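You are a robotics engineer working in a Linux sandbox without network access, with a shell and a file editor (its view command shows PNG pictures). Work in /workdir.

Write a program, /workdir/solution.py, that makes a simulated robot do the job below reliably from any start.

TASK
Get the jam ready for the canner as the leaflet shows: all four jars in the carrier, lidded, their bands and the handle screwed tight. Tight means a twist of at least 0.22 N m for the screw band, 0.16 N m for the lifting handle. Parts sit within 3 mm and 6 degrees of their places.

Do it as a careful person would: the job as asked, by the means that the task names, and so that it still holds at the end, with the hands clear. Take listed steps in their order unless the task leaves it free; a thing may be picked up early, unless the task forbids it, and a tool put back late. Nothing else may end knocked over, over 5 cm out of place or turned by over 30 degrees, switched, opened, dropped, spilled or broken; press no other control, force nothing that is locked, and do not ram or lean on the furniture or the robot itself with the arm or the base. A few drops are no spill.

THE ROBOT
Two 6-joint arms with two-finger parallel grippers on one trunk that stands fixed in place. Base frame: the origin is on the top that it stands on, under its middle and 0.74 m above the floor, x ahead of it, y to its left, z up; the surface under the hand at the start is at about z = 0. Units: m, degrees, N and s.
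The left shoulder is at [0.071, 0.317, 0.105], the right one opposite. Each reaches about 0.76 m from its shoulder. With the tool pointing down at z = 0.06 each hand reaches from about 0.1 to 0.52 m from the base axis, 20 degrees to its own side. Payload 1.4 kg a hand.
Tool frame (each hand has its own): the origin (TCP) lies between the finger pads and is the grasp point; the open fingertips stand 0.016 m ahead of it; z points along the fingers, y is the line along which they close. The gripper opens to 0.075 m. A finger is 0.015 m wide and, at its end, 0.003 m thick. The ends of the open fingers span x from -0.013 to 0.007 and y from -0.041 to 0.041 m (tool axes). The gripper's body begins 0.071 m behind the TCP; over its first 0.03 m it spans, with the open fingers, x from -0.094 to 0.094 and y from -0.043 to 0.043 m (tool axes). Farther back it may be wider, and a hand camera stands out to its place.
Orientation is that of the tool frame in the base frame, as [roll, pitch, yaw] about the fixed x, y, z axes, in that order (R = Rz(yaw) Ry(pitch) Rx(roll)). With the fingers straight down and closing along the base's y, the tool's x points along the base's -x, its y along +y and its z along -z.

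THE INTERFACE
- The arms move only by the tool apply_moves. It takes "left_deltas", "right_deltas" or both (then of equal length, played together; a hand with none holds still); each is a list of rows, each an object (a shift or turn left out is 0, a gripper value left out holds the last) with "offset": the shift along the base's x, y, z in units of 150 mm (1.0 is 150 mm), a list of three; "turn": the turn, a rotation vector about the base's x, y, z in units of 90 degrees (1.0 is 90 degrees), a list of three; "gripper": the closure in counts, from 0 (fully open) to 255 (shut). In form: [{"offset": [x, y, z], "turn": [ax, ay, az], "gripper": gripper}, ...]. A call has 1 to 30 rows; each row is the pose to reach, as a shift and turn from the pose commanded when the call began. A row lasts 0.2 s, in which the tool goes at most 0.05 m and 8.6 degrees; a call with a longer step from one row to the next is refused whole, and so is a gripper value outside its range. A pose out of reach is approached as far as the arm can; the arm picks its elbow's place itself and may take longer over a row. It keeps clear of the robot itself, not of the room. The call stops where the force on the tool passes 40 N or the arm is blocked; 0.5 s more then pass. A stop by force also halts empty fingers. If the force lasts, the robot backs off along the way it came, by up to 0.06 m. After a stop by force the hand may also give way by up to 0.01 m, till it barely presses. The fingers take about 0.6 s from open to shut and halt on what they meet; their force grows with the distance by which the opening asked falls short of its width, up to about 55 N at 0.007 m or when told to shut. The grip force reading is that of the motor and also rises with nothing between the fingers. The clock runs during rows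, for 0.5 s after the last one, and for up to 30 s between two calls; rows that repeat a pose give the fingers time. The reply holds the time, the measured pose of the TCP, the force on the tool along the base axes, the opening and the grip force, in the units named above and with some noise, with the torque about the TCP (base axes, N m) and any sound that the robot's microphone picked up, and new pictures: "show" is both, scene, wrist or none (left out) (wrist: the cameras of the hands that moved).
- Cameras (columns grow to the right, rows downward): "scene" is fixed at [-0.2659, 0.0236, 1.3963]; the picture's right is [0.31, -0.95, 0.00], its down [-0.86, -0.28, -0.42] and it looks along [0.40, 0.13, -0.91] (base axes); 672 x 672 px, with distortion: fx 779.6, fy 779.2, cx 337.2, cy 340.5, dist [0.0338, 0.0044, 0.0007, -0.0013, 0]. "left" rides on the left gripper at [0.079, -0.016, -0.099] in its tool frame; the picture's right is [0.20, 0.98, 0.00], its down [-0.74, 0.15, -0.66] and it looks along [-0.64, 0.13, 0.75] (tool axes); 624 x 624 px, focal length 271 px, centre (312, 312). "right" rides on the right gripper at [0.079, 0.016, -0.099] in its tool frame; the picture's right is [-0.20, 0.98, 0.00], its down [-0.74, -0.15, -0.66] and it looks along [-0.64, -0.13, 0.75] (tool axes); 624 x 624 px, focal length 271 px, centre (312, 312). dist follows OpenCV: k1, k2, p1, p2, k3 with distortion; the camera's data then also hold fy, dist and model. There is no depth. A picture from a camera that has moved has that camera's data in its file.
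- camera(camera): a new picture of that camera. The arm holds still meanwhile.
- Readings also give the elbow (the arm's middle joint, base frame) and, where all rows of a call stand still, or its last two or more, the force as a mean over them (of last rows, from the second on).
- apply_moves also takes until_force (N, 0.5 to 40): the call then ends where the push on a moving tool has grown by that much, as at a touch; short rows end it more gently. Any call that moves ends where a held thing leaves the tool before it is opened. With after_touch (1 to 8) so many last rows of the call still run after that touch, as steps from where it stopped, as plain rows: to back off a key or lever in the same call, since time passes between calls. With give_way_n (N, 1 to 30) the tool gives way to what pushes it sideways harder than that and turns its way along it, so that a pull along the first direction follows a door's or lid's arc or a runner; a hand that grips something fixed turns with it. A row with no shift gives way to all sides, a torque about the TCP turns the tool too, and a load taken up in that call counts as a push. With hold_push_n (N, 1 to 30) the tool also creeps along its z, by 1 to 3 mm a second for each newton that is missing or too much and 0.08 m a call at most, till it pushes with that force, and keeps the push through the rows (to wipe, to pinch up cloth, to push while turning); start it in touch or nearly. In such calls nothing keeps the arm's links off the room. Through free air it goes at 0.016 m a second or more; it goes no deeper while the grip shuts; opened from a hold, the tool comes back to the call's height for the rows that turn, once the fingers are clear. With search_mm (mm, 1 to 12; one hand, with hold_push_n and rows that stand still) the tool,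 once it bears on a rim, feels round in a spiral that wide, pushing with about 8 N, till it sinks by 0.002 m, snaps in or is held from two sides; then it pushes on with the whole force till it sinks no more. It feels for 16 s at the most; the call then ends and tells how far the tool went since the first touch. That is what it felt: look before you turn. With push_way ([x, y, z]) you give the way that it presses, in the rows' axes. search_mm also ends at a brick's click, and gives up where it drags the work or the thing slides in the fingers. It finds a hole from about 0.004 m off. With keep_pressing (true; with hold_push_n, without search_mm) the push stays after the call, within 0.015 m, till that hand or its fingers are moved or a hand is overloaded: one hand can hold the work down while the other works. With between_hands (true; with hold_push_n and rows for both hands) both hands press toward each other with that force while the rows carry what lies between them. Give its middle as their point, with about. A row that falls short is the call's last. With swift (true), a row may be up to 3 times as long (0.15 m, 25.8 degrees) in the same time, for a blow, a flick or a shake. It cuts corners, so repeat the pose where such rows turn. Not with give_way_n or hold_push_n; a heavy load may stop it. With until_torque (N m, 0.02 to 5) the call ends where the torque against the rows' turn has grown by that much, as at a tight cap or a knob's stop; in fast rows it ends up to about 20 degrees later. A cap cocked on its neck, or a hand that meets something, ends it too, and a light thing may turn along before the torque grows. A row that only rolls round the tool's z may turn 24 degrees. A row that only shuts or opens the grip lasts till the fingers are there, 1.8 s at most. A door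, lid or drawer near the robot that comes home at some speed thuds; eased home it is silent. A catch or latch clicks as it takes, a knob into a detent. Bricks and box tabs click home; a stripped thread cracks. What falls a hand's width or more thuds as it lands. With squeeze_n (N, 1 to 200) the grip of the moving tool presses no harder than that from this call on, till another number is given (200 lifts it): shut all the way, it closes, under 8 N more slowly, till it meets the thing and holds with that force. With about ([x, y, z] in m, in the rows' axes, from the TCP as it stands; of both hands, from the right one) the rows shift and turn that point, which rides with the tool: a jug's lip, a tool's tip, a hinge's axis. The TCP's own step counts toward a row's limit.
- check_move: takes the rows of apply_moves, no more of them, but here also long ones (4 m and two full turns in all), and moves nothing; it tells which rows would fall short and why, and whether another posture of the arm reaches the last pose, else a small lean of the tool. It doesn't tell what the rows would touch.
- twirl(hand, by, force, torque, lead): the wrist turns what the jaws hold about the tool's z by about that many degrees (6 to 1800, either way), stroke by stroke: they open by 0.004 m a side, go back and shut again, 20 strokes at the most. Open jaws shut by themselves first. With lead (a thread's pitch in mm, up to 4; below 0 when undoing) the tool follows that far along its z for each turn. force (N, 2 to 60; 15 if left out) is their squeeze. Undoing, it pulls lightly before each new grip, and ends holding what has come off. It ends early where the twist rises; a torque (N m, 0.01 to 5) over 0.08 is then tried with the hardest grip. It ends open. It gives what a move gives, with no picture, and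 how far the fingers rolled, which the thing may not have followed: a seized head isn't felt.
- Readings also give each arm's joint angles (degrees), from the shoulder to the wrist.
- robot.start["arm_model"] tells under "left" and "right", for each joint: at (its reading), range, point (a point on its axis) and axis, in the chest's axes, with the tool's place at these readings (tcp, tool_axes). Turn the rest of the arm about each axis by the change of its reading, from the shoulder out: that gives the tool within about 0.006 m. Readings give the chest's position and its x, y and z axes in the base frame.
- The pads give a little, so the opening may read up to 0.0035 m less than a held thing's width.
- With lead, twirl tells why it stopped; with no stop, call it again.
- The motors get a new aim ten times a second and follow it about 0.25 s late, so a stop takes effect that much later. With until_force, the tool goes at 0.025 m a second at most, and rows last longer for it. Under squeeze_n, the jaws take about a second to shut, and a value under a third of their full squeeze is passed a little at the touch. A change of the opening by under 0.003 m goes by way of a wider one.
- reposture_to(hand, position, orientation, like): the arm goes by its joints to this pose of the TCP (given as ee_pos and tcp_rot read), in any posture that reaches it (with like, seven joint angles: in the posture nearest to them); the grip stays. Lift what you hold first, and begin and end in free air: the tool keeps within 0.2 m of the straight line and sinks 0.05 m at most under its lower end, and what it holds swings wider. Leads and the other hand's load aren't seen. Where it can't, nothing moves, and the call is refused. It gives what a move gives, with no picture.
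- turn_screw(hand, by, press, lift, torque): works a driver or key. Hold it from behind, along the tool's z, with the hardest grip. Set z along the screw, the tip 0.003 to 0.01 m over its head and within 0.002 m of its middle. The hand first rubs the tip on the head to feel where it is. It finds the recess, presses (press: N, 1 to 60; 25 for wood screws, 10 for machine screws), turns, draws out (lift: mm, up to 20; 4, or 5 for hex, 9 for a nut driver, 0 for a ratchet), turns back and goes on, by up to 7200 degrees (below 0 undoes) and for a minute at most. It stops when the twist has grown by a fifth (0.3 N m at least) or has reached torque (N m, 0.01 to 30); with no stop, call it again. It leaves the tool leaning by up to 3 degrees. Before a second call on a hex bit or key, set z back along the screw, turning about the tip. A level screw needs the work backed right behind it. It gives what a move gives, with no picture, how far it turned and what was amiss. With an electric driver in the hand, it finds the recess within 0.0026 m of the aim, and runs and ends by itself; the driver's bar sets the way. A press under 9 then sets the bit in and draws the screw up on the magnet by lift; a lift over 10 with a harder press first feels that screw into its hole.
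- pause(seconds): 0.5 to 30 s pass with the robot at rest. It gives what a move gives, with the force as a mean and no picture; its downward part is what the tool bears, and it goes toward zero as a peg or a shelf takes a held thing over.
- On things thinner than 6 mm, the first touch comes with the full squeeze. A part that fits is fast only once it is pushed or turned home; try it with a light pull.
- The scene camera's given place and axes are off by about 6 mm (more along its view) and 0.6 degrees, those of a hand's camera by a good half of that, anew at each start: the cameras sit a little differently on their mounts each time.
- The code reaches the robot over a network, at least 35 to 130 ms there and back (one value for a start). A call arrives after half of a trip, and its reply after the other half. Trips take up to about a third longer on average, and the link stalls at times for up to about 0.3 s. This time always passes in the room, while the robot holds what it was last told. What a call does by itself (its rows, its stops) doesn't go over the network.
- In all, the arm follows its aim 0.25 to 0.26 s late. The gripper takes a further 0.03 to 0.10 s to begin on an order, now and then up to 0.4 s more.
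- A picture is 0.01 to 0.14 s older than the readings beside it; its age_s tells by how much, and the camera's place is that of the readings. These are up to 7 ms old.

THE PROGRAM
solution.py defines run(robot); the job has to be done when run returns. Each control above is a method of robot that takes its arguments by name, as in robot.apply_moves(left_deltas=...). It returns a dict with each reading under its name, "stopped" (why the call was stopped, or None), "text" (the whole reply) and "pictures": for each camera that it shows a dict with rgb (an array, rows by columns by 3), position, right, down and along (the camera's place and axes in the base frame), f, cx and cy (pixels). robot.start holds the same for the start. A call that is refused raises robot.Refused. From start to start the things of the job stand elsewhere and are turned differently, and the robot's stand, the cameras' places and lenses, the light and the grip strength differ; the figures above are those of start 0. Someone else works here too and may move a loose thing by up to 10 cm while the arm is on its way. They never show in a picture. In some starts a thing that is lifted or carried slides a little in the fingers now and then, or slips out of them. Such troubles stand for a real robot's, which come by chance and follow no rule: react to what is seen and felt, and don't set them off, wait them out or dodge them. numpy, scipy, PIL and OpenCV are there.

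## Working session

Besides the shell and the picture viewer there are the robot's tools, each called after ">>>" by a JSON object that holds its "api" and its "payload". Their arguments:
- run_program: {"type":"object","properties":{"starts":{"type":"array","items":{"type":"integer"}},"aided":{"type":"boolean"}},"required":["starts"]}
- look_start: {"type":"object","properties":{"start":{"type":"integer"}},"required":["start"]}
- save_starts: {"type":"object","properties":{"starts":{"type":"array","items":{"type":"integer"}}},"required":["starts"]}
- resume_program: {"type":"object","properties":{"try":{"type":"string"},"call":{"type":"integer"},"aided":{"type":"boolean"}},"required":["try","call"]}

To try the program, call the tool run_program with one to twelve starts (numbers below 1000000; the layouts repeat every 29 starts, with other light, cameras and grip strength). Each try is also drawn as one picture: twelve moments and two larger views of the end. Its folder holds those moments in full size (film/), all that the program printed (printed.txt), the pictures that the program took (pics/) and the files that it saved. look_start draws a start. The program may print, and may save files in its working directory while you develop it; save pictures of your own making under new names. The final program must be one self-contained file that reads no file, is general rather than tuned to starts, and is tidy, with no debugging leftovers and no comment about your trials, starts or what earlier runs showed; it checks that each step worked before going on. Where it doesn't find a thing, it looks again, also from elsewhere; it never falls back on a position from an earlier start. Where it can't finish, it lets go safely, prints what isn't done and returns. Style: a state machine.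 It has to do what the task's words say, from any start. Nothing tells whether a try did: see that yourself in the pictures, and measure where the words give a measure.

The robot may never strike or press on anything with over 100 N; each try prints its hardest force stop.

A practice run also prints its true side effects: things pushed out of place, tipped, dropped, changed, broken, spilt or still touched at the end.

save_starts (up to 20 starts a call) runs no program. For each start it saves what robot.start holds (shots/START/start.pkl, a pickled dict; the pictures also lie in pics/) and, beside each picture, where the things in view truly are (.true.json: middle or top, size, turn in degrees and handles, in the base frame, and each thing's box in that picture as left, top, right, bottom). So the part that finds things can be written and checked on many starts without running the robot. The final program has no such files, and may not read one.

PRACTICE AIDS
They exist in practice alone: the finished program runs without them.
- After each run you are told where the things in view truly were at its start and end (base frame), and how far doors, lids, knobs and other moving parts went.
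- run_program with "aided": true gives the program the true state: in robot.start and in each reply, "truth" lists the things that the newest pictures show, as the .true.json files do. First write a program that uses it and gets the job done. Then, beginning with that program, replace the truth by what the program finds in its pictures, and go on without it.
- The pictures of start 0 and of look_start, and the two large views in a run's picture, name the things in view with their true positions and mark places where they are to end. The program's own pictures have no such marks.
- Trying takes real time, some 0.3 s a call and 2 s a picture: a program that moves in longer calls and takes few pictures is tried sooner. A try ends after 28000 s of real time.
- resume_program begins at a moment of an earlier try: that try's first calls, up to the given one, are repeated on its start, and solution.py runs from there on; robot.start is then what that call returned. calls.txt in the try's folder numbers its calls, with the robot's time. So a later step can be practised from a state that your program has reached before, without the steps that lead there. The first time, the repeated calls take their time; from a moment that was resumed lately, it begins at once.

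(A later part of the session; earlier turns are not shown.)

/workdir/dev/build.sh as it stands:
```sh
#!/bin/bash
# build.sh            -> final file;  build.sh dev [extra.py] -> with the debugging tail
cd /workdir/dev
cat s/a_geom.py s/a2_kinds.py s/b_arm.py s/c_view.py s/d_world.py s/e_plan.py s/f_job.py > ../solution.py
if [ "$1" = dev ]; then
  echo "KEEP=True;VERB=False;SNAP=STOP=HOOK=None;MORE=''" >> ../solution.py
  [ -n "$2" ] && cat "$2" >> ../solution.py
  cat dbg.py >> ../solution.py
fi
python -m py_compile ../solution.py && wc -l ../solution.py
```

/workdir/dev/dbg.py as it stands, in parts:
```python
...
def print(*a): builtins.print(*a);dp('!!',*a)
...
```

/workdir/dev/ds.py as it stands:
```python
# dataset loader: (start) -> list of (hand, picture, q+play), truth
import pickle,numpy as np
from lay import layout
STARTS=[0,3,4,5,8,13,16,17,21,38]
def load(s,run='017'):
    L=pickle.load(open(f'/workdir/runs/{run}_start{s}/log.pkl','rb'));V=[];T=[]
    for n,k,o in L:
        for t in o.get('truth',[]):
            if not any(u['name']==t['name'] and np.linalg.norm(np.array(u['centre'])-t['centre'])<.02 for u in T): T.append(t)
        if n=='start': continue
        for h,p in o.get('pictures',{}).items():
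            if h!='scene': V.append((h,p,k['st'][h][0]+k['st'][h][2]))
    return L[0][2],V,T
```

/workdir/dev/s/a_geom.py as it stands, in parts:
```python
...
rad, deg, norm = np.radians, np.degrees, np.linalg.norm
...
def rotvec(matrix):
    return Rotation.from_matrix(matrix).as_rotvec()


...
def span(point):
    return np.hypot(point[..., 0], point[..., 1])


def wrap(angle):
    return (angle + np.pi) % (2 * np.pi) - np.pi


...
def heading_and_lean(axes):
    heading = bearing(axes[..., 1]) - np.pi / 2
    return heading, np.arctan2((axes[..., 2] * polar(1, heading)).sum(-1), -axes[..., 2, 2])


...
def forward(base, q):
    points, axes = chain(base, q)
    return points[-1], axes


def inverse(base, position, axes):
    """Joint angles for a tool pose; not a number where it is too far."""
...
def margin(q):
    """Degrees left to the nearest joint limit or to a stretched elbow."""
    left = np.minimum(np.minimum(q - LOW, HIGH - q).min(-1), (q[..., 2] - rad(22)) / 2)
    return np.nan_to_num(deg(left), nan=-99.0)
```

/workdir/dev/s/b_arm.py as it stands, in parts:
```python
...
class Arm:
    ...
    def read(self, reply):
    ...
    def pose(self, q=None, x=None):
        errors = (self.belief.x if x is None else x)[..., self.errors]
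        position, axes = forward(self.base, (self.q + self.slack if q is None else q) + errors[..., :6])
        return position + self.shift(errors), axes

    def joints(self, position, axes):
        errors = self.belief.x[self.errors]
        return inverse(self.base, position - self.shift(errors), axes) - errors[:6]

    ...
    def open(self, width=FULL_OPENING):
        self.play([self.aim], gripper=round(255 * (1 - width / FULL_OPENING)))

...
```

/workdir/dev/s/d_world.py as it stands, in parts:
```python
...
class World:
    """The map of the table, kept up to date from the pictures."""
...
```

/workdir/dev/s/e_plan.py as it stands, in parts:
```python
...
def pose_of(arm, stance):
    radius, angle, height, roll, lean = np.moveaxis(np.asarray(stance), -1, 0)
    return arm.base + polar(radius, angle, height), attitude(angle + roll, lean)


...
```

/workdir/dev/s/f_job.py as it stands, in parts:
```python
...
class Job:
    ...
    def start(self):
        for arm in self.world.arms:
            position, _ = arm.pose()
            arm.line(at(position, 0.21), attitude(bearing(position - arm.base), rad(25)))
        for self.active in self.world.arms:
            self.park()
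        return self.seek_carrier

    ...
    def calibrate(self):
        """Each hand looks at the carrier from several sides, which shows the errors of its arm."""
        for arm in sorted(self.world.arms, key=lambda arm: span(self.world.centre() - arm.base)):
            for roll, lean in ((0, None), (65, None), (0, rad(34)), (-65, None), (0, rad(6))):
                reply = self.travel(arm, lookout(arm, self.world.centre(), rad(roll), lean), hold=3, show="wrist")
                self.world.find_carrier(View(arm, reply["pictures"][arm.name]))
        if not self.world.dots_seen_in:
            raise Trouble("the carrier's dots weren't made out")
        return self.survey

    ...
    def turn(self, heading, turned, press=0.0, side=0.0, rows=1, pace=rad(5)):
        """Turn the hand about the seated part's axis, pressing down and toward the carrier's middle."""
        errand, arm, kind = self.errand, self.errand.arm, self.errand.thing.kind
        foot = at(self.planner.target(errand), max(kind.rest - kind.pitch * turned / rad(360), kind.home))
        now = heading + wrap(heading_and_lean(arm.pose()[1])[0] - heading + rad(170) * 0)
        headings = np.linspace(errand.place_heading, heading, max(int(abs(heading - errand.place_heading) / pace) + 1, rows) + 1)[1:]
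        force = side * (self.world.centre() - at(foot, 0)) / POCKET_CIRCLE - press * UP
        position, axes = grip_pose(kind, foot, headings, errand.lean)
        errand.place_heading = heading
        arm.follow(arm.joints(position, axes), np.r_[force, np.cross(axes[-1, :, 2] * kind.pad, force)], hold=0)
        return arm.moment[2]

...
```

```bash
cd /workdir; cat dev/s/e_plan.py; cat dev/dbg.py
```

```text
# ---------------------------------------------------------------- planning

LEANS, ROLLS = rad([-24, -12, 0, 8, 15, 22, 29, 35]), rad(np.arange(-130, 131, 10))
LIFT = 0.015        # how far a part is raised before it is carried off
RELAY_COST = 1.0    # the bother of setting a part down on the way


@dataclass
class Errand:
    """One part's way from the table to its seat, or to a spot where it can be fetched better."""
    arm: Arm
    thing: Thing
    lean: float
    pick_heading: float
    place_heading: float
    seat: int = None
    spot: np.ndarray = None
    stroke: tuple = None    # the headings between which the hand can turn the part, clockwise
    cost: float = 0.0
    attempts: int = 0

    def hover(self):
        """How far over its target the part is brought before the last look."""
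        return 0.012 + (0 if self.seat is None else self.thing.kind.entry - self.thing.kind.rest)


def grip_pose(kind, foot, heading, lean):
    axes = attitude(heading, lean)
    return foot + UP * kind.grip_height - axes[..., 2] * kind.pad, axes


def opening(kind):
    """How far the jaws stand open round a part."""
    return 2 * kind.radius + 0.018


def clear_of(kind):
    """The rise from gripping a part till the fingertips are just over it."""
    return kind.height - kind.grip_height + 0.016 - kind.pad + 0.01


def stance_of(arm, position, axes):
    """A pose as its radius and bearing from the arm's base, its height, its roll from that bearing and its lean."""
    heading, lean = heading_and_lean(axes)
    offset = position - arm.base
    return np.array([span(offset), bearing(offset), position[2], wrap(heading - bearing(offset)), lean])


def pose_of(arm, stance):
    radius, angle, height, roll, lean = np.moveaxis(np.asarray(stance), -1, 0)
    return arm.base + polar(radius, angle, height), attitude(angle + roll, lean)


def hand_balls(arm, width, load=None):
    """The hand, and the part that it holds as (kind, foot, axes), as balls in tool axes: x, y, z and radius."""
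    balls = [(0.079, -0.016 * arm.side, -0.099, 0.02), (0.045, 0, -0.105, 0.02), (-0.044, 0, -0.14, 0.035)]
    balls += [(x, y, -0.086, 0.016) for x in (-0.08, -0.055, -0.03, -0.005, 0.02) for y in (-0.03, 0, 0.03)]
    for side, part in product((1, -1), np.linspace(0, 1, 6)):
        corners = finger_corners(width, side)
        back, back_outside, front, front_outside = corners[:4] + part * (corners[4:] - corners[:4])
        balls += [(*point, 0) for point in (back, back_outside, front, front_outside, (back_outside + front) / 2)]
    if load:
        kind, foot, axes = load
        points = np.vstack([polar(radius, np.arange(10) * np.pi / 5, height) for radius, height in kind.rings])
        balls += [(*point, 0) for point in foot + points @ axes.T]
        balls += [(*(foot + axes[:, 2] * height), 0.007) for height in np.linspace(0.007, kind.height - 0.007, 5)]
    return np.array(balls)


def raised(arm, stance, height):
    """The stance moved straight up to that height, or as far as the arm reaches."""
    stances = np.tile(stance, (21, 1))
    stances[:, 2] = np.linspace(stance[2], max(height, stance[2]), 21)
    return stances[np.cumprod(margin(arm.joints(*pose_of(arm, stances[1:]))) > 4).sum()]


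def lookout(arm, point, roll, lean=None, height=0.21):
    """A stance, higher than all the parts, from which the hand's camera has a point of the table well in view."""
    lean = np.interp(span(point - arm.base), [0.2, 0.5], rad([6, 25])) if lean is None else lean
    stance = np.array([0.25, bearing(point - arm.base), 0.16, roll, lean])
    for _ in range(5):
        stance = raised(arm, np.r_[stance[:2], 0.16, roll, lean], height)
        position, axes = pose_of(arm, stance)
        eye, sight = position + axes @ arm.mount[0], axes @ arm.mount[1] @ [0, -0.4, 1]
        offset = position + point - (eye - sight * eye[2] / sight[2]) - arm.base
        stance[:2] = np.clip(span(offset), 0.17, 0.38), np.clip(bearing(offset), rad(-80), rad(80))
    return raised(arm, np.r_[stance[:2], 0.16, roll, lean], height)


class Planner:
    """Finds grips, routes and errands that the arms can reach and that keep clear of everything."""

    def __init__(self, world):
        self.world, self.liked_roll = world, 0.0

    def room(self, arm, position, axes, balls, but=None):
        """For each pose, the least distance of the hand and arm from all else; negative if it can't be reached."""
        q = arm.joints(position, axes)
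        shoulder, elbow, forearm, wrist, _ = chain(arm.base, np.nan_to_num(q))[0]
        links = [a + part * (b - a) for a, b in ((shoulder, elbow), (elbow, forearm), (forearm, wrist))
                 for part in (0.25, 0.5, 0.75, 1)]
        hand = position[..., None, :] + balls[:, :3] @ undo(axes)
        points, radii = np.concatenate([hand, np.stack(links, -2)], -2), np.r_[balls[:, 3], [0.035] * len(links)]
        gaps = np.full(points.shape[:-1], 1.0)
        for x, y, radius, height in [*self.world.posts(but), (arm.base[0], -arm.base[1], 0.07, 1)]:
            aside = np.sqrt((points[..., 0] - x) ** 2 + (points[..., 1] - y) ** 2) - radius
            gaps = np.minimum(gaps, np.maximum(aside, points[..., 2] - height))
        if self.world.leaflet:
            edge, turn = self.world.leaflet
            depth, along, height = np.moveaxis((points - edge) @ about(2, turn), -1, 0)
            before = height * np.sin(LEAFLET_LEAN) - depth * np.cos(LEAFLET_LEAN)
            gaps = np.minimum(gaps, np.max([before, abs(along) - LEAFLET_WIDTH / 2, height - LEAFLET_HEIGHT], 0) - 0.008)
        own = np.maximum(span(hand - arm.base) - 0.05, hand[..., 2] - 0.2) - balls[:, 3]
        return np.where(margin(q) > 3, np.minimum((gaps - radii).min(-1), own.min(-1)), -1.0)

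    def route(self, arm, start, goal, load=None, but=None):
        """Poses from one stance to another: up, across and down, and with a load no higher than need be; or None."""
        balls = hand_balls(arm, 2 * load[0].radius if load else arm.width, load)
        needed = np.clip(self.room(arm, *pose_of(arm, [start, goal]), balls, but).min() - 0.002, -0.05, 0.006)
        lowest = max(start[2], goal[2], 0.045 + norm(load[1]) if load else 0.165)
        best, cheapest = None, np.inf
        for height in lowest + np.array([0, 0.015, 0.03, 0.05, 0.075, 0.1]):
            ends = [raised(arm, stance, height) for stance in (start, goal)]
            for radius in (None, 0.2, 0.28, 0.36):
                bends = [[radius, angle, height, roll, lean if load else max(lean, rad(22))]
                         for _, angle, _, roll, lean in ends if radius]
                stops, stances = np.array([start, ends[0], *bends, ends[1], goal]), [start]
                for a, b in zip(stops, stops[1:]):
                    out, round_, up, roll, lean = b - a
                    count = max(norm([out, round_ * max(a[0], b[0]), up]) / 0.024,
                                norm([round_ + roll, lean]) / rad(6), abs(round_) / rad(5))
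                    stances += [*np.linspace(a, b, int(count) + 2)[1:], b] if count > 0.05 else []
                positions, axes = pose_of(arm, stances + [goal])
                steps = norm(np.diff(positions, axis=0), axis=1)
                if steps.sum() < cheapest:
                    gaps = self.room(arm, positions[1:], axes[1:], balls, but)
                    cost = (steps * (1 + (np.clip(0.025 - gaps, 0, None) / 0.005) ** 2)).sum()
                    if gaps.min() > needed and cost < cheapest:
                        best, cheapest = (positions[1:], axes[1:]), cost
        return best

    def grips(self, arm, kind, foot):
        """For each lean, how awkward it is to grip a part standing there, and the best heading to do it from."""
        headings = bearing(foot - arm.base) + ROLLS
        position, axes = grip_pose(kind, foot + UP * np.array([0, clear_of(kind)])[:, None, None, None], headings, LEANS[:, None])
        spare = margin(arm.joints(position, axes)).min(0)
        least = self.room(arm, position, axes, hand_balls(arm, opening(kind)), foot).min(0) if spare.max() > 3 else spare * 0
        costs = (4 * np.clip(1 - least / 0.02, 0, 1) ** 2 + 2 * np.clip(1 - spare / 12, 0, 1)
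                 + 0.4 * (ROLLS - self.liked_roll) ** 2 + 5 * (LEANS[:, None] - rad(15)) ** 2)
        costs[least < 0.004] = np.inf
        return costs.min(1), headings[costs.argmin(1)]

    def stroke(self, arm, kind, foot, lean):
        """The longest clockwise run of headings through which the hand can turn a part on its seat, or None."""
        headings = bearing(foot - arm.base) + rad(np.arange(90, -91, -10))
        position, axes = grip_pose(kind, foot, headings, lean)
        free = self.room(arm, position, axes, hand_balls(arm, opening(kind)), foot) > 0.008
        free &= margin(arm.joints(position, axes)) > 8
        run = max((run[free[run]] for run in np.split(np.arange(len(free)), np.flatnonzero(~free))), key=len)
        return (headings[run[0]], headings[run[-1]]) if len(run) > 6 else None

    def seatings(self, arm, kind):
        """The ways for an arm to put a part on the carrier: cost, number of the lean and the errand's second half."""
        ways, feet = [], {number: self.world.seat(kind, number) + UP * kind.rest for number in self.world.empty_seats(kind)}
        for number, foot in feet.items():
            far_first = 15 * max(span(other - arm.base) - span(foot - arm.base) for other in feet.values()) * (kind is JAR)
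            for lean, (cost, heading) in enumerate(zip(*self.grips(arm, kind, foot))):
                stroke = self.stroke(arm, kind, foot, LEANS[lean]) if kind.pitch and np.isfinite(cost) else None
                if kind.pitch:
                    cost += 3 / (stroke[0] - stroke[1]) if stroke else np.inf
                if np.isfinite(cost):
                    ways.append((cost + far_first, lean, {"place_heading": heading, "seat": number, "stroke": stroke}))
        return ways

    def settings(self, arm, kind, spot):
        """The same for putting it down on the table."""
        return [(cost, lean, {"place_heading": heading, "spot": spot})
                for lean, (cost, heading) in enumerate(zip(*self.grips(arm, kind, spot))) if np.isfinite(cost)]

    def easiest(self, things, endings):
        """The easiest errand for one of these parts that has a route, of the endings listed by arm; or None."""
        errands = []
        for thing, (arm, ways) in product(things, endings.items()):
            source = self.world.foot(thing)
            costs, headings = self.grips(arm, thing.kind, source)
            for cost, lean, ending in ways:
                errand = Errand(arm, thing, LEANS[lean], headings[lean], **ending)
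                errand.cost = cost + costs[lean] + 2 * span(source - self.target(errand)) - 3 * thing.clearest
                errands += [errand] if np.isfinite(errand.cost) else []
        for errand in sorted(errands, key=lambda errand: errand.cost)[:24]:
            arm, kind, source = errand.arm, errand.thing.kind, self.world.foot(errand.thing)
            position, axes = grip_pose(kind, source, errand.pick_heading, errand.lean)
            over = grip_pose(kind, self.target(errand) + UP * errand.hover(), errand.place_heading, errand.lean)
            if self.route(arm, stance_of(arm, position + UP * LIFT, axes), stance_of(arm, *over),
                          (kind, axes.T @ (source - position), axes.T), source):
                return errand
        return None

    def target(self, errand):
        kind = errand.thing.kind
        return errand.spot if errand.seat is None else self.world.seat(kind, errand.seat) + UP * kind.rest

    def free_spots(self, arms):
        """A few spots of bare table with room around them, the handiest for these arms first."""
        bare = cv2.distanceTransform(np.uint8(self.world.bare), cv2.DIST_L2, 3)[::4, ::4] * CELL
        spots, chosen = GRID[::4, ::4], []
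        gaps = np.min([bare] + [span(spots - [x, y, 0]) - radius for x, y, radius, _ in self.world.posts()], 0)
        costs = np.max([abs(span(spots - arm.base) - 0.29) for arm in arms], 0) + 2 * np.clip(0.08 - gaps, 0, None)
        usable = (gaps > 0.045) & (spots[..., 0] > 0.1)
        for spot in spots[usable][np.argsort(costs[usable])][:300]:
            if len(chosen) < 5 and all(span(spot - other) > 0.05 for other in chosen):
                chosen.append(spot)
        return chosen

    def errand(self, kind):
        """Take a part of this kind to the carrier or, if that is easier, first to a handier spot; or None."""
        things, arms = self.world.parts(kind), self.world.arms
        seatings = {arm: self.seatings(arm, kind) for arm in arms}
        errands = [self.easiest(things, seatings)]
        for group in (arms, arms[:1], arms[1:]):
            for spot in self.free_spots(group):
                picks = {arm: self.grips(arm, kind, spot)[0] + 2 * span(spot - self.world.centre()) for arm in arms}
                onward = min((cost + picks[arm][lean] for arm in arms for cost, lean, _ in seatings[arm]), default=np.inf)
                if np.isfinite(onward) and (relay := self.easiest(things, {arm: self.settings(arm, kind, spot) for arm in group})):
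                    relay.cost += onward + RELAY_COST
                    errands.append(relay)
        return min(filter(None, errands), key=lambda errand: errand.cost, default=None)




# ================= debugging tail (development only)
import pickle,builtins,traceback,base64,zlib,os,time as _time,copy
np.set_printoptions(precision=1,suppress=True,linewidth=220)
_out=open('out.txt','w');_log=[];_T={};_G={'calls':0,'time':0,'views':[],'last':None}
def dp(*a): builtins.print(*a,file=_out,flush=True)
def print(*a): builtins.print(*a);dp('!!',*a)
TN={'jar carrier':CARRIER,'jam jar':JAR,'jar lid':LID,'screw band':BAND,'lifting handle':HANDLE}
def tr(kind,p):
    c=[t for t in (_G['last'] or {}).get('truth',[]) if TN.get(t['name']) is kind]
    if not c: return None
    t=min(c,key=lambda t:span(np.array(t['centre'])-p));f=np.array(t['centre'])-UP*{CARRIER:.013,JAR:.035,LID:.0075,BAND:.0105,HANDLE:.062}[kind]
    return (f,t['tilt'],t['yaw']) if span(f-p)<.06 else None
class Spy:
    def __init__(s,r): s.r=r;s.Refused=r.Refused;s.start=r.start
    def __getattr__(s,n):
        def f(**k):
            _G['calls']+=1;o=getattr(s.r,n)(**k)
            if 'time' in o and 'left_ee_pos' in o: _G['time']=o['time']
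            if o.get('pictures'): _G['last']=o
            _log.append((n,k,{x:v for x,v in o.items() if x!='pictures'}))
            ex=[l for l in o['text'].split('\n') if l.strip() and not l.startswith(('left_','right_','chest','time','left joints','right joints','truth','picture'))]
            if ex: dp('    text',_G['calls'],ex)
            return o
        return f
_V=View.__init__
def _vi(s,arm,pic):
    _V(s,arm,pic);_G['views'].append(dict(call=_G['calls'],hand=arm.name,q=s.q,width=arm.width,jpg=cv2.imencode('.png',pic['rgb'][:440])[1] if KEEP else None,f=pic['f'],truth=_G['last'].get('truth'),x=arm.belief.x.copy(),state=_G.get('state'),mount=arm.mount,table=arm.table_colour,job=_G['info']()))
View.__init__=_vi
def truth_seat(kind,n,W):
    c=tr(CARRIER,W.centre())
    if c is None: return None
    S=[at(c[0],0)+polar(0 if kind is HANDLE else .066,rad(c[2]+45+90*k)) for k in range(4)]
    return min(S,key=lambda s:span(s-W.seat(kind,n)))
def snap(job,state):
    W=job.world;keep=[(t,t.seen_in) for t in W.loose];j=copy.copy(job)
    class P(pickle.Pickler):
        def persistent_id(s,o): return 'robot' if isinstance(o,Spy) else 'view' if isinstance(o,View) else ('kind',o.name) if isinstance(o,Kind) else ('cls',o.__name__) if isinstance(o,type) and o.__name__ in('Job','World','Arm','Belief','Planner','Errand','Thing') else None
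    import io;b=io.BytesIO();P(b).dump(job)
    open(f"snap_{_G['calls']:04d}_{state}.b64",'w').write(base64.b64encode(zlib.compress(b.getvalue())).decode())
def unsnap(s,robot):
    class U(pickle.Unpickler):
        def persistent_load(s,p): return robot if p=='robot' else 'view' if p=='view' else globals()[p[1]] if p[0]=='cls' else globals()[p[1].upper()]
    import io;return U(io.BytesIO(zlib.decompress(base64.b64decode(s)))).load()
def wrap_state(name):
    f=getattr(Job,name)
    def g(s):
        _G['state']=name;W=s.world
        if name in('choose','screw','carry'): snap(s,name)
        if STOP and STOP(s,name): return None
        n=f(s);e=s.errand;m=''
        try:
            if name=='calibrate' or name=='survey':
                for a in W.arms:
                    x=W.belief.x[a.errors];sd=np.sqrt(np.diag(W.belief.cov)[a.errors]);m+=f'\n   {a.name[0]} {deg(x[:6])} {x[6:12]*1e3} sd {deg(sd[:6])} {sd[6:12]*1e3}'
                m+=f'\n   missing {W.missing()} n {len(W.loose)} C {W.centre()*1e3} leaflet {W.leaflet and (W.leaflet[0]*1e3,deg(W.leaflet[1]))}'
            elif name=='choose' and e and n==s.approach:
                f0=W.foot(e.thing);t=s.planner.target(e);a=e.arm
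                m=f'=== {e.thing.kind.name} {a.name} lean {deg(e.lean):.0f} from {f0[:2]*1e3} r{span(f0-a.base)*1e3:.0f} roll {deg(e.pick_heading-bearing(f0-a.base)):.0f} to {e.seat} {t[:2]*1e3} r{span(t-a.base)*1e3:.0f} roll {deg(e.place_heading-bearing(t-a.base)):.0f} stroke {e.stroke and deg(np.array(e.stroke)-bearing(t-a.base))} cost {e.cost:.1f}'
            elif name=='approach':
                t=tr(e.thing.kind,W.foot(e.thing));m=f'seen-true {t and (W.foot(e.thing)-t[0])*1e3}'
            elif name in('grasp','carry') and W.held:
                p,R=W.carried(*e.arm.pose());t=tr(W.held,p);g=W.belief.x[W.grip]
                m=f'w {e.arm.width} grip {g[:3]*1e3} tilt {deg(g[3:5]-[0,e.lean])} sd {np.sqrt(np.diag(W.belief.cov)[W.grip[:3]])*1e3} held {_G.get("held")}'
                if t:
                    if name=='carry' and e.seat is not None and (S:=truth_seat(W.held,e.seat,W)) is not None: m+=f' REL {((p-W.seat(W.held,e.seat))-(t[0]-S))*1e3} dots {W.dots_seen_in is _G["view"]} car {W.carrier_seen_in is _G["view"]}'
                    else: m+=f' abs {(p-t[0])*1e3}'
                    m+=f' truetilt {t[1]}'
            elif name=='place' and W.held:
                m=f'off {(W.carried(*e.arm.pose())[0]-s.planner.target(e))*1e3} F {e.arm.force} -> {n.__name__}'
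            elif name=='check':
                k=e.thing.kind;p=at(s.planner.target(e),k.home);t=tr(k,p);S=truth_seat(k,e.seat,W);M=getattr(s,'measured',None)
                m=f'measured {M and (M[0]*1e3,round(float(deg(M[1])),1))} true {t and S is not None and ((t[0]-at(S,k.home))*1e3,t[1])}'
        except Exception: m=traceback.format_exc()
        dp(f"[{_G['calls']} {_G['time']:.0f}s] {name}",m)
        return n
    g.__name__=name;setattr(Job,name,g)
for _n in ('start seek_carrier calibrate survey choose approach grasp carry place screw release check recover finish '+MORE).split(): wrap_state(_n)
_fh=World.find_held
def _fh2(s,v): _G['view']=v;r=_fh(s,v);_G['held']=r;return r
World.find_held=_fh2
_turn=Job.turn
def _turn2(s,heading,turned,press=0,side=0,**k):
    r=_turn(s,heading,turned,press,side,**k);a=s.errand.arm;K=s.errand.thing.kind
    if VERB and press: 
        p,R=a.pose();dp(f'     turn {deg(turned):.0f} N{press}/{side} M {r:.2f} F {a.force} at {(p+R[:,2]*K.pad-UP*K.grip_height-s.planner.target(s.errand))*1e3} lean {deg(heading_and_lean(R)[1]-s.errand.lean):.1f} {deg(R[2,1]):.1f} hd {deg(wrap(heading_and_lean(R)[0]-heading)):.1f}')
    return r
Job.turn=_turn2
_settle=Arm.settle
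def _settle2(s,p,R,w):
    c=_G['calls'];e0=(s.pose()[0]-p)*1e3;_settle(s,p,R,w)
    if VERB or _G['calls']-c>3: dp('     settle',e0,'->',(s.pose()[0]-p)*1e3,deg(rotvec(s.pose()[1]@R.T)),_G['calls']-c)
Arm.settle=_settle2
def run(robot):
    spy=Spy(robot);_G['last']=robot.start
    try:
        if SNAP:
            job=unsnap(SNAP,spy);first=getattr(job,FIRST);job.start=first
            for a in job.world.arms: a.read(robot.start)
        else: job=Job(spy)
        _G['info']=lambda:(job.errand and job.errand.thing.kind.name,job.errand and job.errand.seat,job.world.held and job.world.held.name)
        if HOOK: HOOK(job)
        job.run()
    except Exception: dp(traceback.format_exc());raise
    finally: pickle.dump((_log,_G['views']),open('log.pkl','wb'));dp('END calls',_G['calls'],'time',_G['time'],'cpu',_time.process_time())
```

```bash
cd /workdir; for d in runs/018_start*; do echo $d; cat $d/out.txt | head -30; done; cat dev/lib.py dev/sheet.py
```

```text
runs/018_start0
[5 15s] start 
[15 53s] seek_carrier 
!! calibrate: no clear route for the right arm
[31 112s] recover 
!! Not in place: 4 jar(s), 4 lid(s), 4 band(s), 1 handle(s)
END calls 31 time 112.0 cpu 3.801633901
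runs/018_start19
[6 17s] start 
[9 28s] seek_carrier 
!! calibrate: no clear route for the left arm
[23 79s] recover 
!! Not in place: 4 jar(s), 4 lid(s), 4 band(s), 1 handle(s)
END calls 23 time 79.1 cpu 2.413302513
import glob,os
for f in sorted(glob.glob('/workdir/dev/s/*.py'),key=lambda f:os.path.basename(f).replace('a_geom','a0')): exec(compile(open(f).read(),f,'exec'))
np.set_printoptions(precision=2,suppress=True,linewidth=190)
TN={'jar carrier':CARRIER,'jam jar':JAR,'jar lid':LID,'screw band':BAND,'lifting handle':HANDLE}
import pickle,sys,cv2,numpy as np
def sheet(ims,cols=4,size=468,out='/tmp/m0.png',labels=None):
    rows=(len(ims)+cols-1)//cols;W=np.zeros((rows*size,cols*size,3),np.uint8)
    for i,im in enumerate(ims):
        im=cv2.resize(np.ascontiguousarray(im),(size,size),interpolation=cv2.INTER_AREA if im.shape[0]>size else cv2.INTER_CUBIC)
        if labels: cv2.putText(im,str(labels[i]),(4,16),0,.5,(255,255,0),1,cv2.LINE_AA)
        W[i//cols*size:(i//cols+1)*size,i%cols*size:(i%cols+1)*size]=im
    cv2.imwrite(out,W[...,::-1])
if __name__=='__main__':
    import glob
    L=pickle.load(open(glob.glob(f'/workdir/runs/{sys.argv[1]}_*/log.pkl')[0],'rb'));h=sys.argv[2]
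    idx=[int(x) for x in sys.argv[3].split(',')];cols=int(sys.argv[4]);size=int(sys.argv[5])
    c=[int(x) for x in sys.argv[6].split(',')] if len(sys.argv)>6 else [0,0,672]
    sheet([L[i][2]['pictures'][h]['rgb'][c[1]:c[1]+c[2],c[0]:c[0]+c[2]] for i in idx],cols,size,labels=idx)
```

```bash
cd /workdir/dev; cat pl1.py; cat > t1.py <<'E'
exec(open('lib.py').read())
import pickle
class R: pass
R.start=pickle.load(open('/workdir/shots/0/start.pkl','rb'))
W=World(R);a=W.arms[1]
for lean in (6,15,25,34):
  for roll in (0,65,-65):
    print(lean,roll,[round(float(margin(a.joints(*pose_of(a,np.array([r,0,z,rad(roll),rad(lean)])))))) for z in(.16,.21) for r in (.17,.25,.3,.34,.38,.42)])
E
python t1.py
```

```text
# planner check on all layouts (truth as map)
exec(open('lib.py').read())
import ds,pickle,sys,time,types,glob
from lay import layout
st=ds.load(0)[0];extra={s%29:ds.load(s)[2] for s in ds.STARTS}
def world_of(k):
    T=extra.get(k) or layout(k);W=World(types.SimpleNamespace(start=st));W.bare[:]=(abs(GRID[...,1])<.7)&(GRID[...,0]<.75)
    for t in T:
        kd=TN.get(t['name']);c=np.array(t['centre'])
        if kd is CARRIER: W.belief.x[W.carrier]=[*c[:2],rad(t['yaw'])]
        elif kd: W.loose.append(Thing(kd,W.belief.add(c[:2],[0,0]),1))
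        elif t['name']=='leaflet':
            a=rad(t['yaw']+90);W.leaflet=(at(c,0)-polar(.093,a),a);W.bare&=((GRID-W.leaflet[0])@about(2,a))[...,0]<0
        else: W.bare&=span(GRID-c)>.05
    return W
if __name__=='__main__':
  for k in map(int,sys.argv[1].split(',')) if len(sys.argv)>1 else range(29):
    W=world_of(k);P=Planner(W);out='';t0=time.time();n0=len(W.loose)
    for kind in PARTS:
        while W.empty_seats(kind) and len(out)<400:
            if not W.parts(kind): out+=' (unknown)';W.seated[kind].add(W.empty_seats(kind)[0]);continue
            e=P.errand(kind)
            if e is None: out+=f' FAIL {kind.name} {[W.foot(t)[:2] for t in W.parts(kind)]}';W.seated[kind]=set(range(4 if kind is not HANDLE else 1));W.loose=[t for t in W.loose if t.kind is not kind];break
            out+=f" {kind.name[0] if e.seat is not None else '>'}{e.arm.name[0].upper()}{deg(e.lean):.0f}"+(f'/{deg(e.stroke[0]-e.stroke[1]):.0f}' if e.stroke else '')
            if e.seat is None: W.belief.x[e.thing.index]=e.spot[:2]
            else: W.loose.remove(e.thing);W.seated[kind].add(e.seat)
    print(k,n0,out,'%.0fs'%(time.time()-t0),flush=True)
6 0 [7, 10, 9, 6, 1, -13, -4, -2, -4, -8, -20, -99]
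6 65 [4, 7, 6, 4, -1, -10, -7, -5, -6, -10, -18, -99]
6 -65 [4, 7, 6, 4, -1, -10, -7, -5, -6, -10, -18, -99]
15 0 [13, 18, 19, 18, 15, 10, 2, 7, 7, 5, 1, -13]
15 65 [5, 10, 10, 8, 5, -2, -6, -2, -2, -5, -10, -99]
15 -65 [5, 10, 10, 8, 5, -2, -6, -2, -2, -5, -10, -99]
25 0 [19, 28, 30, 31, 30, 26, 10, 17, 19, 19, 17, 13]
25 65 [5, 12, 13, 12, 10, 5, -5, 0, 1, 0, -4, -14]
25 -65 [5, 12, 13, 12, 10, 5, -5, 0, 1, 0, -4, -14]
34 0 [25, 36, 40, 42, 38, 33, 16, 26, 29, 31, 31, 26]
34 65 [3, 13, 15, 16, 14, 11, -7, 2, 4, 4, 1, -4]
34 -65 [3, 13, 15, 16, 14, 11, -7, 2, 4, 4, 1, -4]
```

```bash
cd /workdir/dev; python - <<'E'
import re
def sub(f,a,b,n=1):
    s=open(f).read();assert s.count(a)>=1,(f,a);open(f,'w').write(s.replace(a,b))
sub('s/e_plan.py','rad([6, 25])','rad([9, 25])')
sub('s/e_plan.py','np.clip(span(offset), 0.17, 0.38)','np.clip(span(offset), 0.18, 0.35)')
sub('s/f_job.py','(0, rad(6))):','(0, rad(9))):')
sub('s/f_job.py','''        now = heading + wrap(heading_and_lean(arm.pose()[1])[0] - heading + rad(170) * 0)\n''','')
E
cat > ed.py <<'E'
def sub(f,a,b):
    f='/workdir/dev/'+(f if '.' in f else {'a':'s/a_geom.py','k':'s/a2_kinds.py','b':'s/b_arm.py','c':'s/c_view.py','d':'s/d_world.py','e':'s/e_plan.py','f':'s/f_job.py'}[f])
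    s=open(f).read();assert s.count(a)==1,(f,s.count(a),a);open(f,'w').write(s.replace(a,b))
E
echo "VERB=True" > x.py; ./build.sh dev x.py
```

```text
1294 ../solution.py
```

>>> {"api": "run_program", "payload": {"starts": [0,19], "aided": true}}

```text
start 0: the program ran to its end; ended at 338 s after 142 calls; force stops 0; side effects: jam jar0 is still touched; picture: runs/019_start0/film.png
truly, at the start (base frame, m): jar carrier middle [0.398, 0.18, 0.013], turned 118.0 degrees; jam jar middle [0.167, 0.367, 0.035], turned -18.0 degrees; jar lid middle [0.543, -0.195, 0.008], turned 119.0 degrees; jam jar middle [0.156, 0.493, 0.035], turned -76.0 degrees; jar lid middle [0.178, -0.282, 0.008], turned -1.0 degrees; jam jar middle [0.329, 0.447, 0.035], turned -39.0 degrees; jar lid middle [0.155, 0.22, 0.008], turned 96.0 degrees; jam jar middle [0.451, 0.488, 0.035], turned 93.0 degrees; jar lid middle [0.194, 0.146, 0.008], turned -97.0 degrees; screw band middle [0.527, -0.013, 0.011], turned -105.0 degrees; screw band middle [0.239, -0.125, 0.011], turned 137.0 degrees; screw band middle [0.175, -0.025, 0.011], turned 152.0 degrees; screw band middle [0.307, -0.286, 0.011], turned 69.0 degrees; lifting handle middle [0.244, 0.437, 0.062], turned 107.0 degrees; handle holder middle [0.323, 0.59, 0.014], turned -90.0 degrees
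truly, at the end (base frame, m): jar carrier middle [0.398, 0.18, 0.013], turned 118.0 degrees; jam jar middle [0.367, 0.122, 0.099], turned -26.0 degrees; jar lid middle [0.543, -0.195, 0.008], turned 119.0 degrees; jam jar middle [0.417, 0.243, 0.04], turned -139.0 degrees; jar lid middle [0.178, -0.282, 0.008], turned -1.0 degrees; jam jar middle [0.329, 0.447, 0.035], turned -39.0 degrees; jar lid middle [0.155, 0.22, 0.008], turned 96.0 degrees; jam jar middle [0.46, 0.161, 0.04], turned 49.0 degrees; jar lid middle [0.194, 0.146, 0.008], turned -97.0 degrees; screw band middle [0.527, -0.013, 0.011], turned -105.0 degrees; screw band middle [0.239, -0.125, 0.011], turned 137.0 degrees; screw band middle [0.175, -0.025, 0.011], turned 152.0 degrees; screw band middle [0.307, -0.286, 0.011], turned 69.0 degrees; lifting handle middle [0.244, 0.437, 0.062], turned 107.0 degrees; leaflet middle [0.673, 0.294, 0.133], turned -89.0 degrees
place: the jar doesn't go home
Not in place: 2 jar(s), 4 lid(s), 4 band(s), 1 handle(s)

start 19: the program ran to its end; ended at 79 s after 23 calls; force stops 0; side effects: none; picture: runs/019_start19/film.png
truly, at the start (base frame, m): jar carrier middle [0.281, -0.192, 0.013], turned 107.0 degrees; jam jar middle [0.267, 0.02, 0.035], turned -83.0 degrees; jar lid middle [0.444, -0.387, 0.008], turned -84.0 degrees; jam jar middle [0.407, 0.063, 0.035], turned 31.0 degrees; jar lid middle [0.144, -0.369, 0.008], turned -134.0 degrees; jam jar middle [0.134, 0.073, 0.035], turned -165.0 degrees; jar lid middle [0.308, -0.399, 0.008], turned -66.0 degrees; jam jar middle [0.226, 0.122, 0.035], turned 78.0 degrees; jar lid middle [0.163, -0.513, 0.008], turned 38.0 degrees; screw band middle [0.16, -0.666, 0.011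], turned 6.0 degrees; screw band middle [0.306, -0.523, 0.011], turned 60.0 degrees; screw band middle [0.393, -0.533, 0.011], turned -108.0 degrees; screw band middle [0.338, -0.646, 0.011], turned 42.0 degrees; lifting handle middle [0.071, -0.111, 0.062], turned -78.0 degrees; handle holder middle [0.323, 0.19, 0.014], turned -90.0 degrees; leaflet middle [0.645, -0.286, 0.133], turned -75.0 degrees
truly, at the end (base frame, m): jar carrier middle [0.281, -0.192, 0.013], turned 107.0 degrees; jam jar middle [0.267, 0.02, 0.035], turned -83.0 degrees; jar lid middle [0.444, -0.387, 0.008], turned -84.0 degrees; jam jar middle [0.407, 0.063, 0.035], turned 31.0 degrees; jar lid middle [0.144, -0.369, 0.008], turned -134.0 degrees; jam jar middle [0.134, 0.073, 0.035], turned -165.0 degrees; jar lid middle [0.308, -0.399, 0.008], turned -66.0 degrees; jam jar middle [0.226, 0.122, 0.035], turned 78.0 degrees; jar lid middle [0.163, -0.513, 0.008], turned 38.0 degrees; screw band middle [0.16, -0.666, 0.011], turned 6.0 degrees; screw band middle [0.306, -0.523, 0.011], turned 60.0 degrees; screw band middle [0.393, -0.533, 0.011], turned -108.0 degrees; screw band middle [0.338, -0.646, 0.011], turned 42.0 degrees; lifting handle middle [0.071, -0.111, 0.062], turned -78.0 degrees
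calibrate: no clear route for the left arm
Not in place: 4 jar(s), 4 lid(s), 4 band(s), 1 handle(s)
```

```bash
cd /workdir; cat runs/019_start0/out.txt; cat runs/019_start19/out.txt
```

```text
[5 15s] start 
[7 23s] seek_carrier 
[21 74s] calibrate 
   l [-0.4 -0.  -0.4  1.3  0.7  1. ] [-0.6 -0.4  0.5  1.5 -0.6 -4. ] sd [0.4 0.2 0.6 0.5 0.1 0.4] [2.7 2.5 1.7 0.8 1.  1.5]
   r [ 0.7  0.2  0.1 -0.7 -1.9  1.9] [ 2.  -0.4 -2.4  1.9 -0.4 -2.2] sd [0.3 0.3 0.7 0.7 0.1 0.5] [2.7 2.5 2.  1.2 1.2 1.7]
   missing 13 n 0 C [397.5 179.6   0. ] leaflet None
[35 129s] survey 
   l [-0.3 -0.1 -0.   1.   0.7  0.9] [-0.6  0.2  0.8  1.3 -0.1 -3.9] sd [0.3 0.1 0.5 0.4 0.1 0.3] [2.6 2.2 1.5 0.6 0.9 1.3]
   r [ 0.6  0.1  1.2 -1.7 -1.9  1.9] [ 1.6 -1.8 -1.   1.9 -0.6 -1.1] sd [0.3 0.2 0.5 0.4 0.1 0.4] [2.7 2.4 1.8 0.8 1.  1.4]
   missing 0 n 13 C [398.1 180.5   0. ] leaflet (array([576., 296.,   0.]), np.float64(0.0))
[35 129s] choose === jar left lean 15 from [450.6 489.2] r434 roll 0 to 3 [461.2 160.9] r425 roll 0 stroke None cost -1.9
[38 138s] approach seen-true [-0.5  1.9  0. ]
     settle [ 0.8  1.4 -7.6] -> [-1.1 -0.4 -2.7] [-0.4  0.4  0.6] 2
     settle [0.  0.7 0.5] -> [0.  0.7 0.5] [ 0.1 -0.3 -0. ] 0
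[43 147s] grasp w 0.0534 grip [0.8 0.1 4. ] tilt [-0.   0.6] sd [0.6 0.3 1. ] held True abs [-0.6 -0.5  0.9] truetilt 1
[45 154s] carry w 0.0534 grip [0.8 0.1 4.1] tilt [-0.1  0.6] sd [0.6 0.3 1. ] held True REL [-1.7  1.  -0.1] dots False car False truetilt 1
     settle [-0.4  0.6 -5.4] -> [-0.4 -0.1 -2.3] [0.1 0.4 0.3] 4
[52 164s] place off [-1.9 -0.5 -0.8] F [1.7 0.3 8. ] -> release
[55 170s] release 
[55 170s] check measured (array([ 0.4, -0. , -0.9]), 6.5) true (array([-1.1,  0.3, -0. ]), 0)
[55 170s] choose === jar left lean 15 from [155.8 495.2] r217 roll 0 to 0 [417.7 243.3] r362 roll 10 stroke None cost -1.6
[59 184s] approach seen-true [0.5 2.5 0. ]
     settle [-0.7 -1.3 -1.6] -> [-0.7 -1.3 -1.6] [-0.3 -0.   0.2] 0
     settle [ 0.4 -0.9 -0.8] -> [ 0.4 -0.9 -0.8] [-0.4  0.1  0.1] 0
[62 190s] grasp w 0.0534 grip [-1.2  0.1  1.3] tilt [-0.1 -0. ] sd [0.5 0.2 0.8] held True abs [-0.8  1.5  1.3] truetilt 0
[64 200s] carry w 0.0534 grip [-1.3  0.   1.3] tilt [-0.   0.1] sd [0.5 0.2 0.9] held True REL [ 0.2  2.3 -0.4] dots False car False truetilt 1
     settle [-1.6 -0.1  0.1] -> [ 0.2  0.1 -0.1] [ 0.1 -0.2 -0.7] 1
[68 206s] place off [-0.3  1.1 -0.6] F [0.6 0.3 7.3] -> release
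[71 212s] release 
[71 212s] check measured (array([ 1.6,  0.7, -1.8]), 3.7) true (array([-0.3, -0.1, -0. ]), 0)
[71 212s] choose === jar left lean 8 from [167.3 367.1] r127 roll -60 to 2 [378.5 117.2] r367 roll -10 stroke None cost -1.2
[75 224s] approach seen-true [0.5 0.8 0. ]
     settle [ 1.1  0.4 -0.3] -> [ 1.1  0.4 -0.3] [ 0.3 -0.7 -0.5] 0
    text 76 ["left hand out of reach, approached as far as the arm can: row 5 (row 5: the arm would meet the robot's body; short by 0.007 m and 0.0 degrees)"]
     settle [ 0.3  0.4 15.2] -> [ 0.5  0.2 12.5] [-0.2  0.1  0.6] 6
[84 237s] grasp w 0.0532 grip [ 2.6 -0.1 15.7] tilt [0.2 0. ] sd [0.5 0.2 0.8] held True abs [-0.1  1.1  0.4] truetilt 0
    text 86 ['left hand out of reach, approached as far as the arm can: row 2 (row 2: joint 4 at its end (1 is at the shoulder); short by 0.012 m and 0.0 degrees)']
[86 244s] carry w 0.0532 grip [ 2.5 -0.1 15.7] tilt [ 0.3 -0.2] sd [0.5 0.2 0.7] held True REL [0.9 0.3 0.4] dots True car True truetilt 1
    text 87 ['left hand out of reach, approached as far as the arm can: row 1 (row 1: joint 4 at its end (1 is at the shoulder); short by 0.043 m and 1.0 degrees)']
     settle [-0.9 10.4 76.6] -> [-10.7  12.8  74.9] [0.1 0.9 0.9] 6
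    text 95 ['left hand out of reach, approached as far as the arm can: row 1 (row 1: joint 4 at its end (1 is at the shoulder); short by 0.01 m and 0.0 degrees)']
    text 97 ['left hand out of reach, approached as far as the arm can: row 1 (row 1: joint 4 at its end (1 is at the shoulder); short by 0.01 m and 0.0 degrees)']
    text 99 ['left hand out of reach, approached as far as the arm can: row 2 (row 2: joint 4 at its end (1 is at the shoulder); short by 0.012 m and 0.0 degrees)']
[99 265s] place off [ -6.   10.3 128.2] F [-2.4  1.7 -3.4] -> carry
    text 100 ['left hand out of reach, approached as far as the arm can: row 1 (row 1: joint 4 at its end (1 is at the shoulder); short by 0.044 m and 0.0 degrees)']
[100 265s] carry w 0.0532 grip [ 2.5 -0.2 15.7] tilt [ 0.3 -0.3] sd [0.5 0.2 0.8] held True REL [0.8 0.2 0.6] dots True car True truetilt 1
    text 101 ['left hand out of reach, approached as far as the arm can: row 1 (row 1: joint 4 at its end (1 is at the shoulder); short by 0.03 m and 0.0 degrees)']
     settle [-7.  11.1 75.1] -> [-18.5  13.2  71.7] [-0.7  0.5  0.5] 6
    text 109 ['left hand out of reach, approached as far as the arm can: row 2 (row 2: joint 4 at its end (1 is at the shoulder); short by 0.04 m and 1.0 degrees)']
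    text 111 ['left hand out of reach, approached as far as the arm can: row 1 (row 1: joint 4 at its end (1 is at the shoulder); short by 0.017 m and 0.0 degrees)']
[113 289s] place off [-10.1   7.6 109.3] F [ 0.5  0.2 -0.3] -> carry
    text 114 ['left hand out of reach, approached as far as the arm can: row 2 (row 2: joint 4 at its end (1 is at the shoulder); short by 0.033 m and 1.0 degrees)']
[114 290s] carry w 0.0532 grip [ 2.5 -0.2 15.7] tilt [ 0.4 -0.3] sd [0.6 0.2 0.8] held True REL [ 0.8 -0.7 -0. ] dots True car True truetilt 1
    text 115 ['left hand out of reach, approached as far as the arm can: row 1 (row 1: joint 4 at its end (1 is at the shoulder); short by 0.031 m and 1.0 degrees)']
     settle [-6.6  7.2 76.8] -> [-20.3  10.6  73.4] [-1.3  0.1  5.4] 6
    text 123 ['left hand out of reach, approached as far as the arm can: row 2 (row 2: joint 4 at its end (1 is at the shoulder); short by 0.036 m and 1.0 degrees)']
    text 125 ['left hand out of reach, approached as far as the arm can: row 1 (row 1: joint 4 at its end (1 is at the shoulder); short by 0.018 m and 1.0 degrees)']
[128 315s] place off [ -7.8   3.6 108.5] F [ 0.3 -0.5 -1.5] -> carry
    text 129 ['left hand out of reach, approached as far as the arm can: row 1 (row 1: joint 4 at its end (1 is at the shoulder); short by 0.015 m and 0.0 degrees)']
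[129 316s] carry w 0.0532 grip [ 2.5 -0.2 15.7] tilt [ 0.4 -0.3] sd [0.6 0.2 0.8] held True REL [ 2.9 -1.2  0.7] dots True car True truetilt 3
    text 130 ['left hand out of reach, approached as far as the arm can: row 1 (row 1: joint 4 at its end (1 is at the shoulder); short by 0.034 m and 1.0 degrees)']
     settle [-4.8  3.  70.1] -> [-15.4   8.3  67.3] [-1.3  0.3  4.7] 6
    text 138 ['left hand out of reach, approached as far as the arm can: row 2 (row 2: joint 4 at its end (1 is at the shoulder); short by 0.027 m and 1.0 degrees)']
    text 140 ['left hand out of reach, approached as far as the arm can: row 1 (row 1: joint 4 at its end (1 is at the shoulder); short by 0.024 m and 1.0 degrees)']
!! place: the jar doesn't go home
[142 338s] recover 
!! Not in place: 2 jar(s), 4 lid(s), 4 band(s), 1 handle(s)
END calls 142 time 338.3 cpu 18.354975546
[6 17s] start 
[9 28s] seek_carrier 
!! calibrate: no clear route for the left arm
[23 79s] recover 
!! Not in place: 4 jar(s), 4 lid(s), 4 band(s), 1 handle(s)
END calls 23 time 78.8 cpu 2.295780463
```

```bash
cd /workdir/dev; python - <<'E'
import pickle
L,V=pickle.load(open('/workdir/runs/019_start0/log.pkl','rb'))
n,k,o=L[75];print(n,[x for x in o]);print(o['text'][:1500]);print(o['stopped'])
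E
cat > x.py <<'E'
def HOOK(job):
    def probe():
        a=job.world.arms[0];res=[];rng=np.random.default_rng(int(abs(job.robot.start['left_ee_pos'][0])*1e4))
        p0,R0=forward(a.base,a.aim)
        for w in (0,):
          for i in range(420):
            st=np.array([0,rad(rng.uniform(-100,90)),rng.choice([.02,.05,.09,.12,.17,.22]),rad(rng.uniform(-110,110)),rad(rng.uniform(-20,35))])
            S=np.tile(st,(24,1));S[:,0]=np.linspace(.27,.04,24)
            P,R=pose_of(a,S);ok=margin(inverse(a.base,P,R))>1
            if not ok[:4].all(): continue
            n=np.cumprod(ok).sum();S=S[:n]
            rows=[{'offset':((p-p0)/.15).tolist(),'turn':(rotvec(r@R0.T)/rad(90)).tolist()} for p,r in zip(P[:n],R[:n])]
            try: res.append((S,job.robot.r.check_move(left_deltas=rows)['text']))
            except Exception as e: res.append((S,'EXC '+str(e)))
        pickle.dump((a.width,res),open('probe.pkl','wb'))
    job.start=probe
E
./build.sh dev x.py
```

```text
apply_moves ['stopped', 'text', 'time', 'left_ee_pos', 'left_tcp_rot', 'left_ft_force', 'left_moment', 'left_grip_width', 'left_finger_force', 'left_joint angles', 'left_elbow', 'left hand out of reach, approached as far as the arm can', 'right_ee_pos', 'right_tcp_rot', 'right_ft_force', 'right_moment', 'right_grip_width', 'right_finger_force', 'right_joint angles', 'right_elbow', "left joints allow a turn about the tool's z of", 'chest position', 'chest axes', 'truth']
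time: 225.6
left_ee_pos: [0.1669, 0.3697, 0.0631]
left_tcp_rot: [179.6, 8.9, 151.7]
left_ft_force: [-0.3, -0.7, 2.3]
left_moment: [-0.03, 0.04, -0.01]
left_grip_width: 0.0714
left_finger_force: 0.0
left_joint angles: [-26.3, -32.7, 0.0, 140.9, 66.3, 83.0, -54.2]
left_elbow: [-0.05, 0.246, 0.3269]
left hand out of reach, approached as far as the arm can: row 5 (row 5: the arm would meet the robot's body; short by 0.007 m and 0.0 degrees)
right_ee_pos: [0.1643, -0.5226, 0.2391]
right_tcp_rot: [177.5, 24.7, 111.2]
right_ft_force: [0.1, -1.3, -0.4]
right_moment: [0.04, 0.03, -0.02]
right_grip_width: 0.075
right_finger_force: 0.1
right_joint angles: [-66.3, -13.1, 0.0, 90.1, 78.3, 88.5, 2.3]
right_elbow: [0.044, -0.2631, 0.3619]
left joints allow a turn about the tool's z of: [0.0, -20.0]
chest position: [-0.0, 0.0001, 0.1052]
chest axes: [[1.0, 0.0, 0.0], [0.0, 1.0, 0.0], [0.0, 0.0, 1.0]]
None
1309 ../solution.py
```

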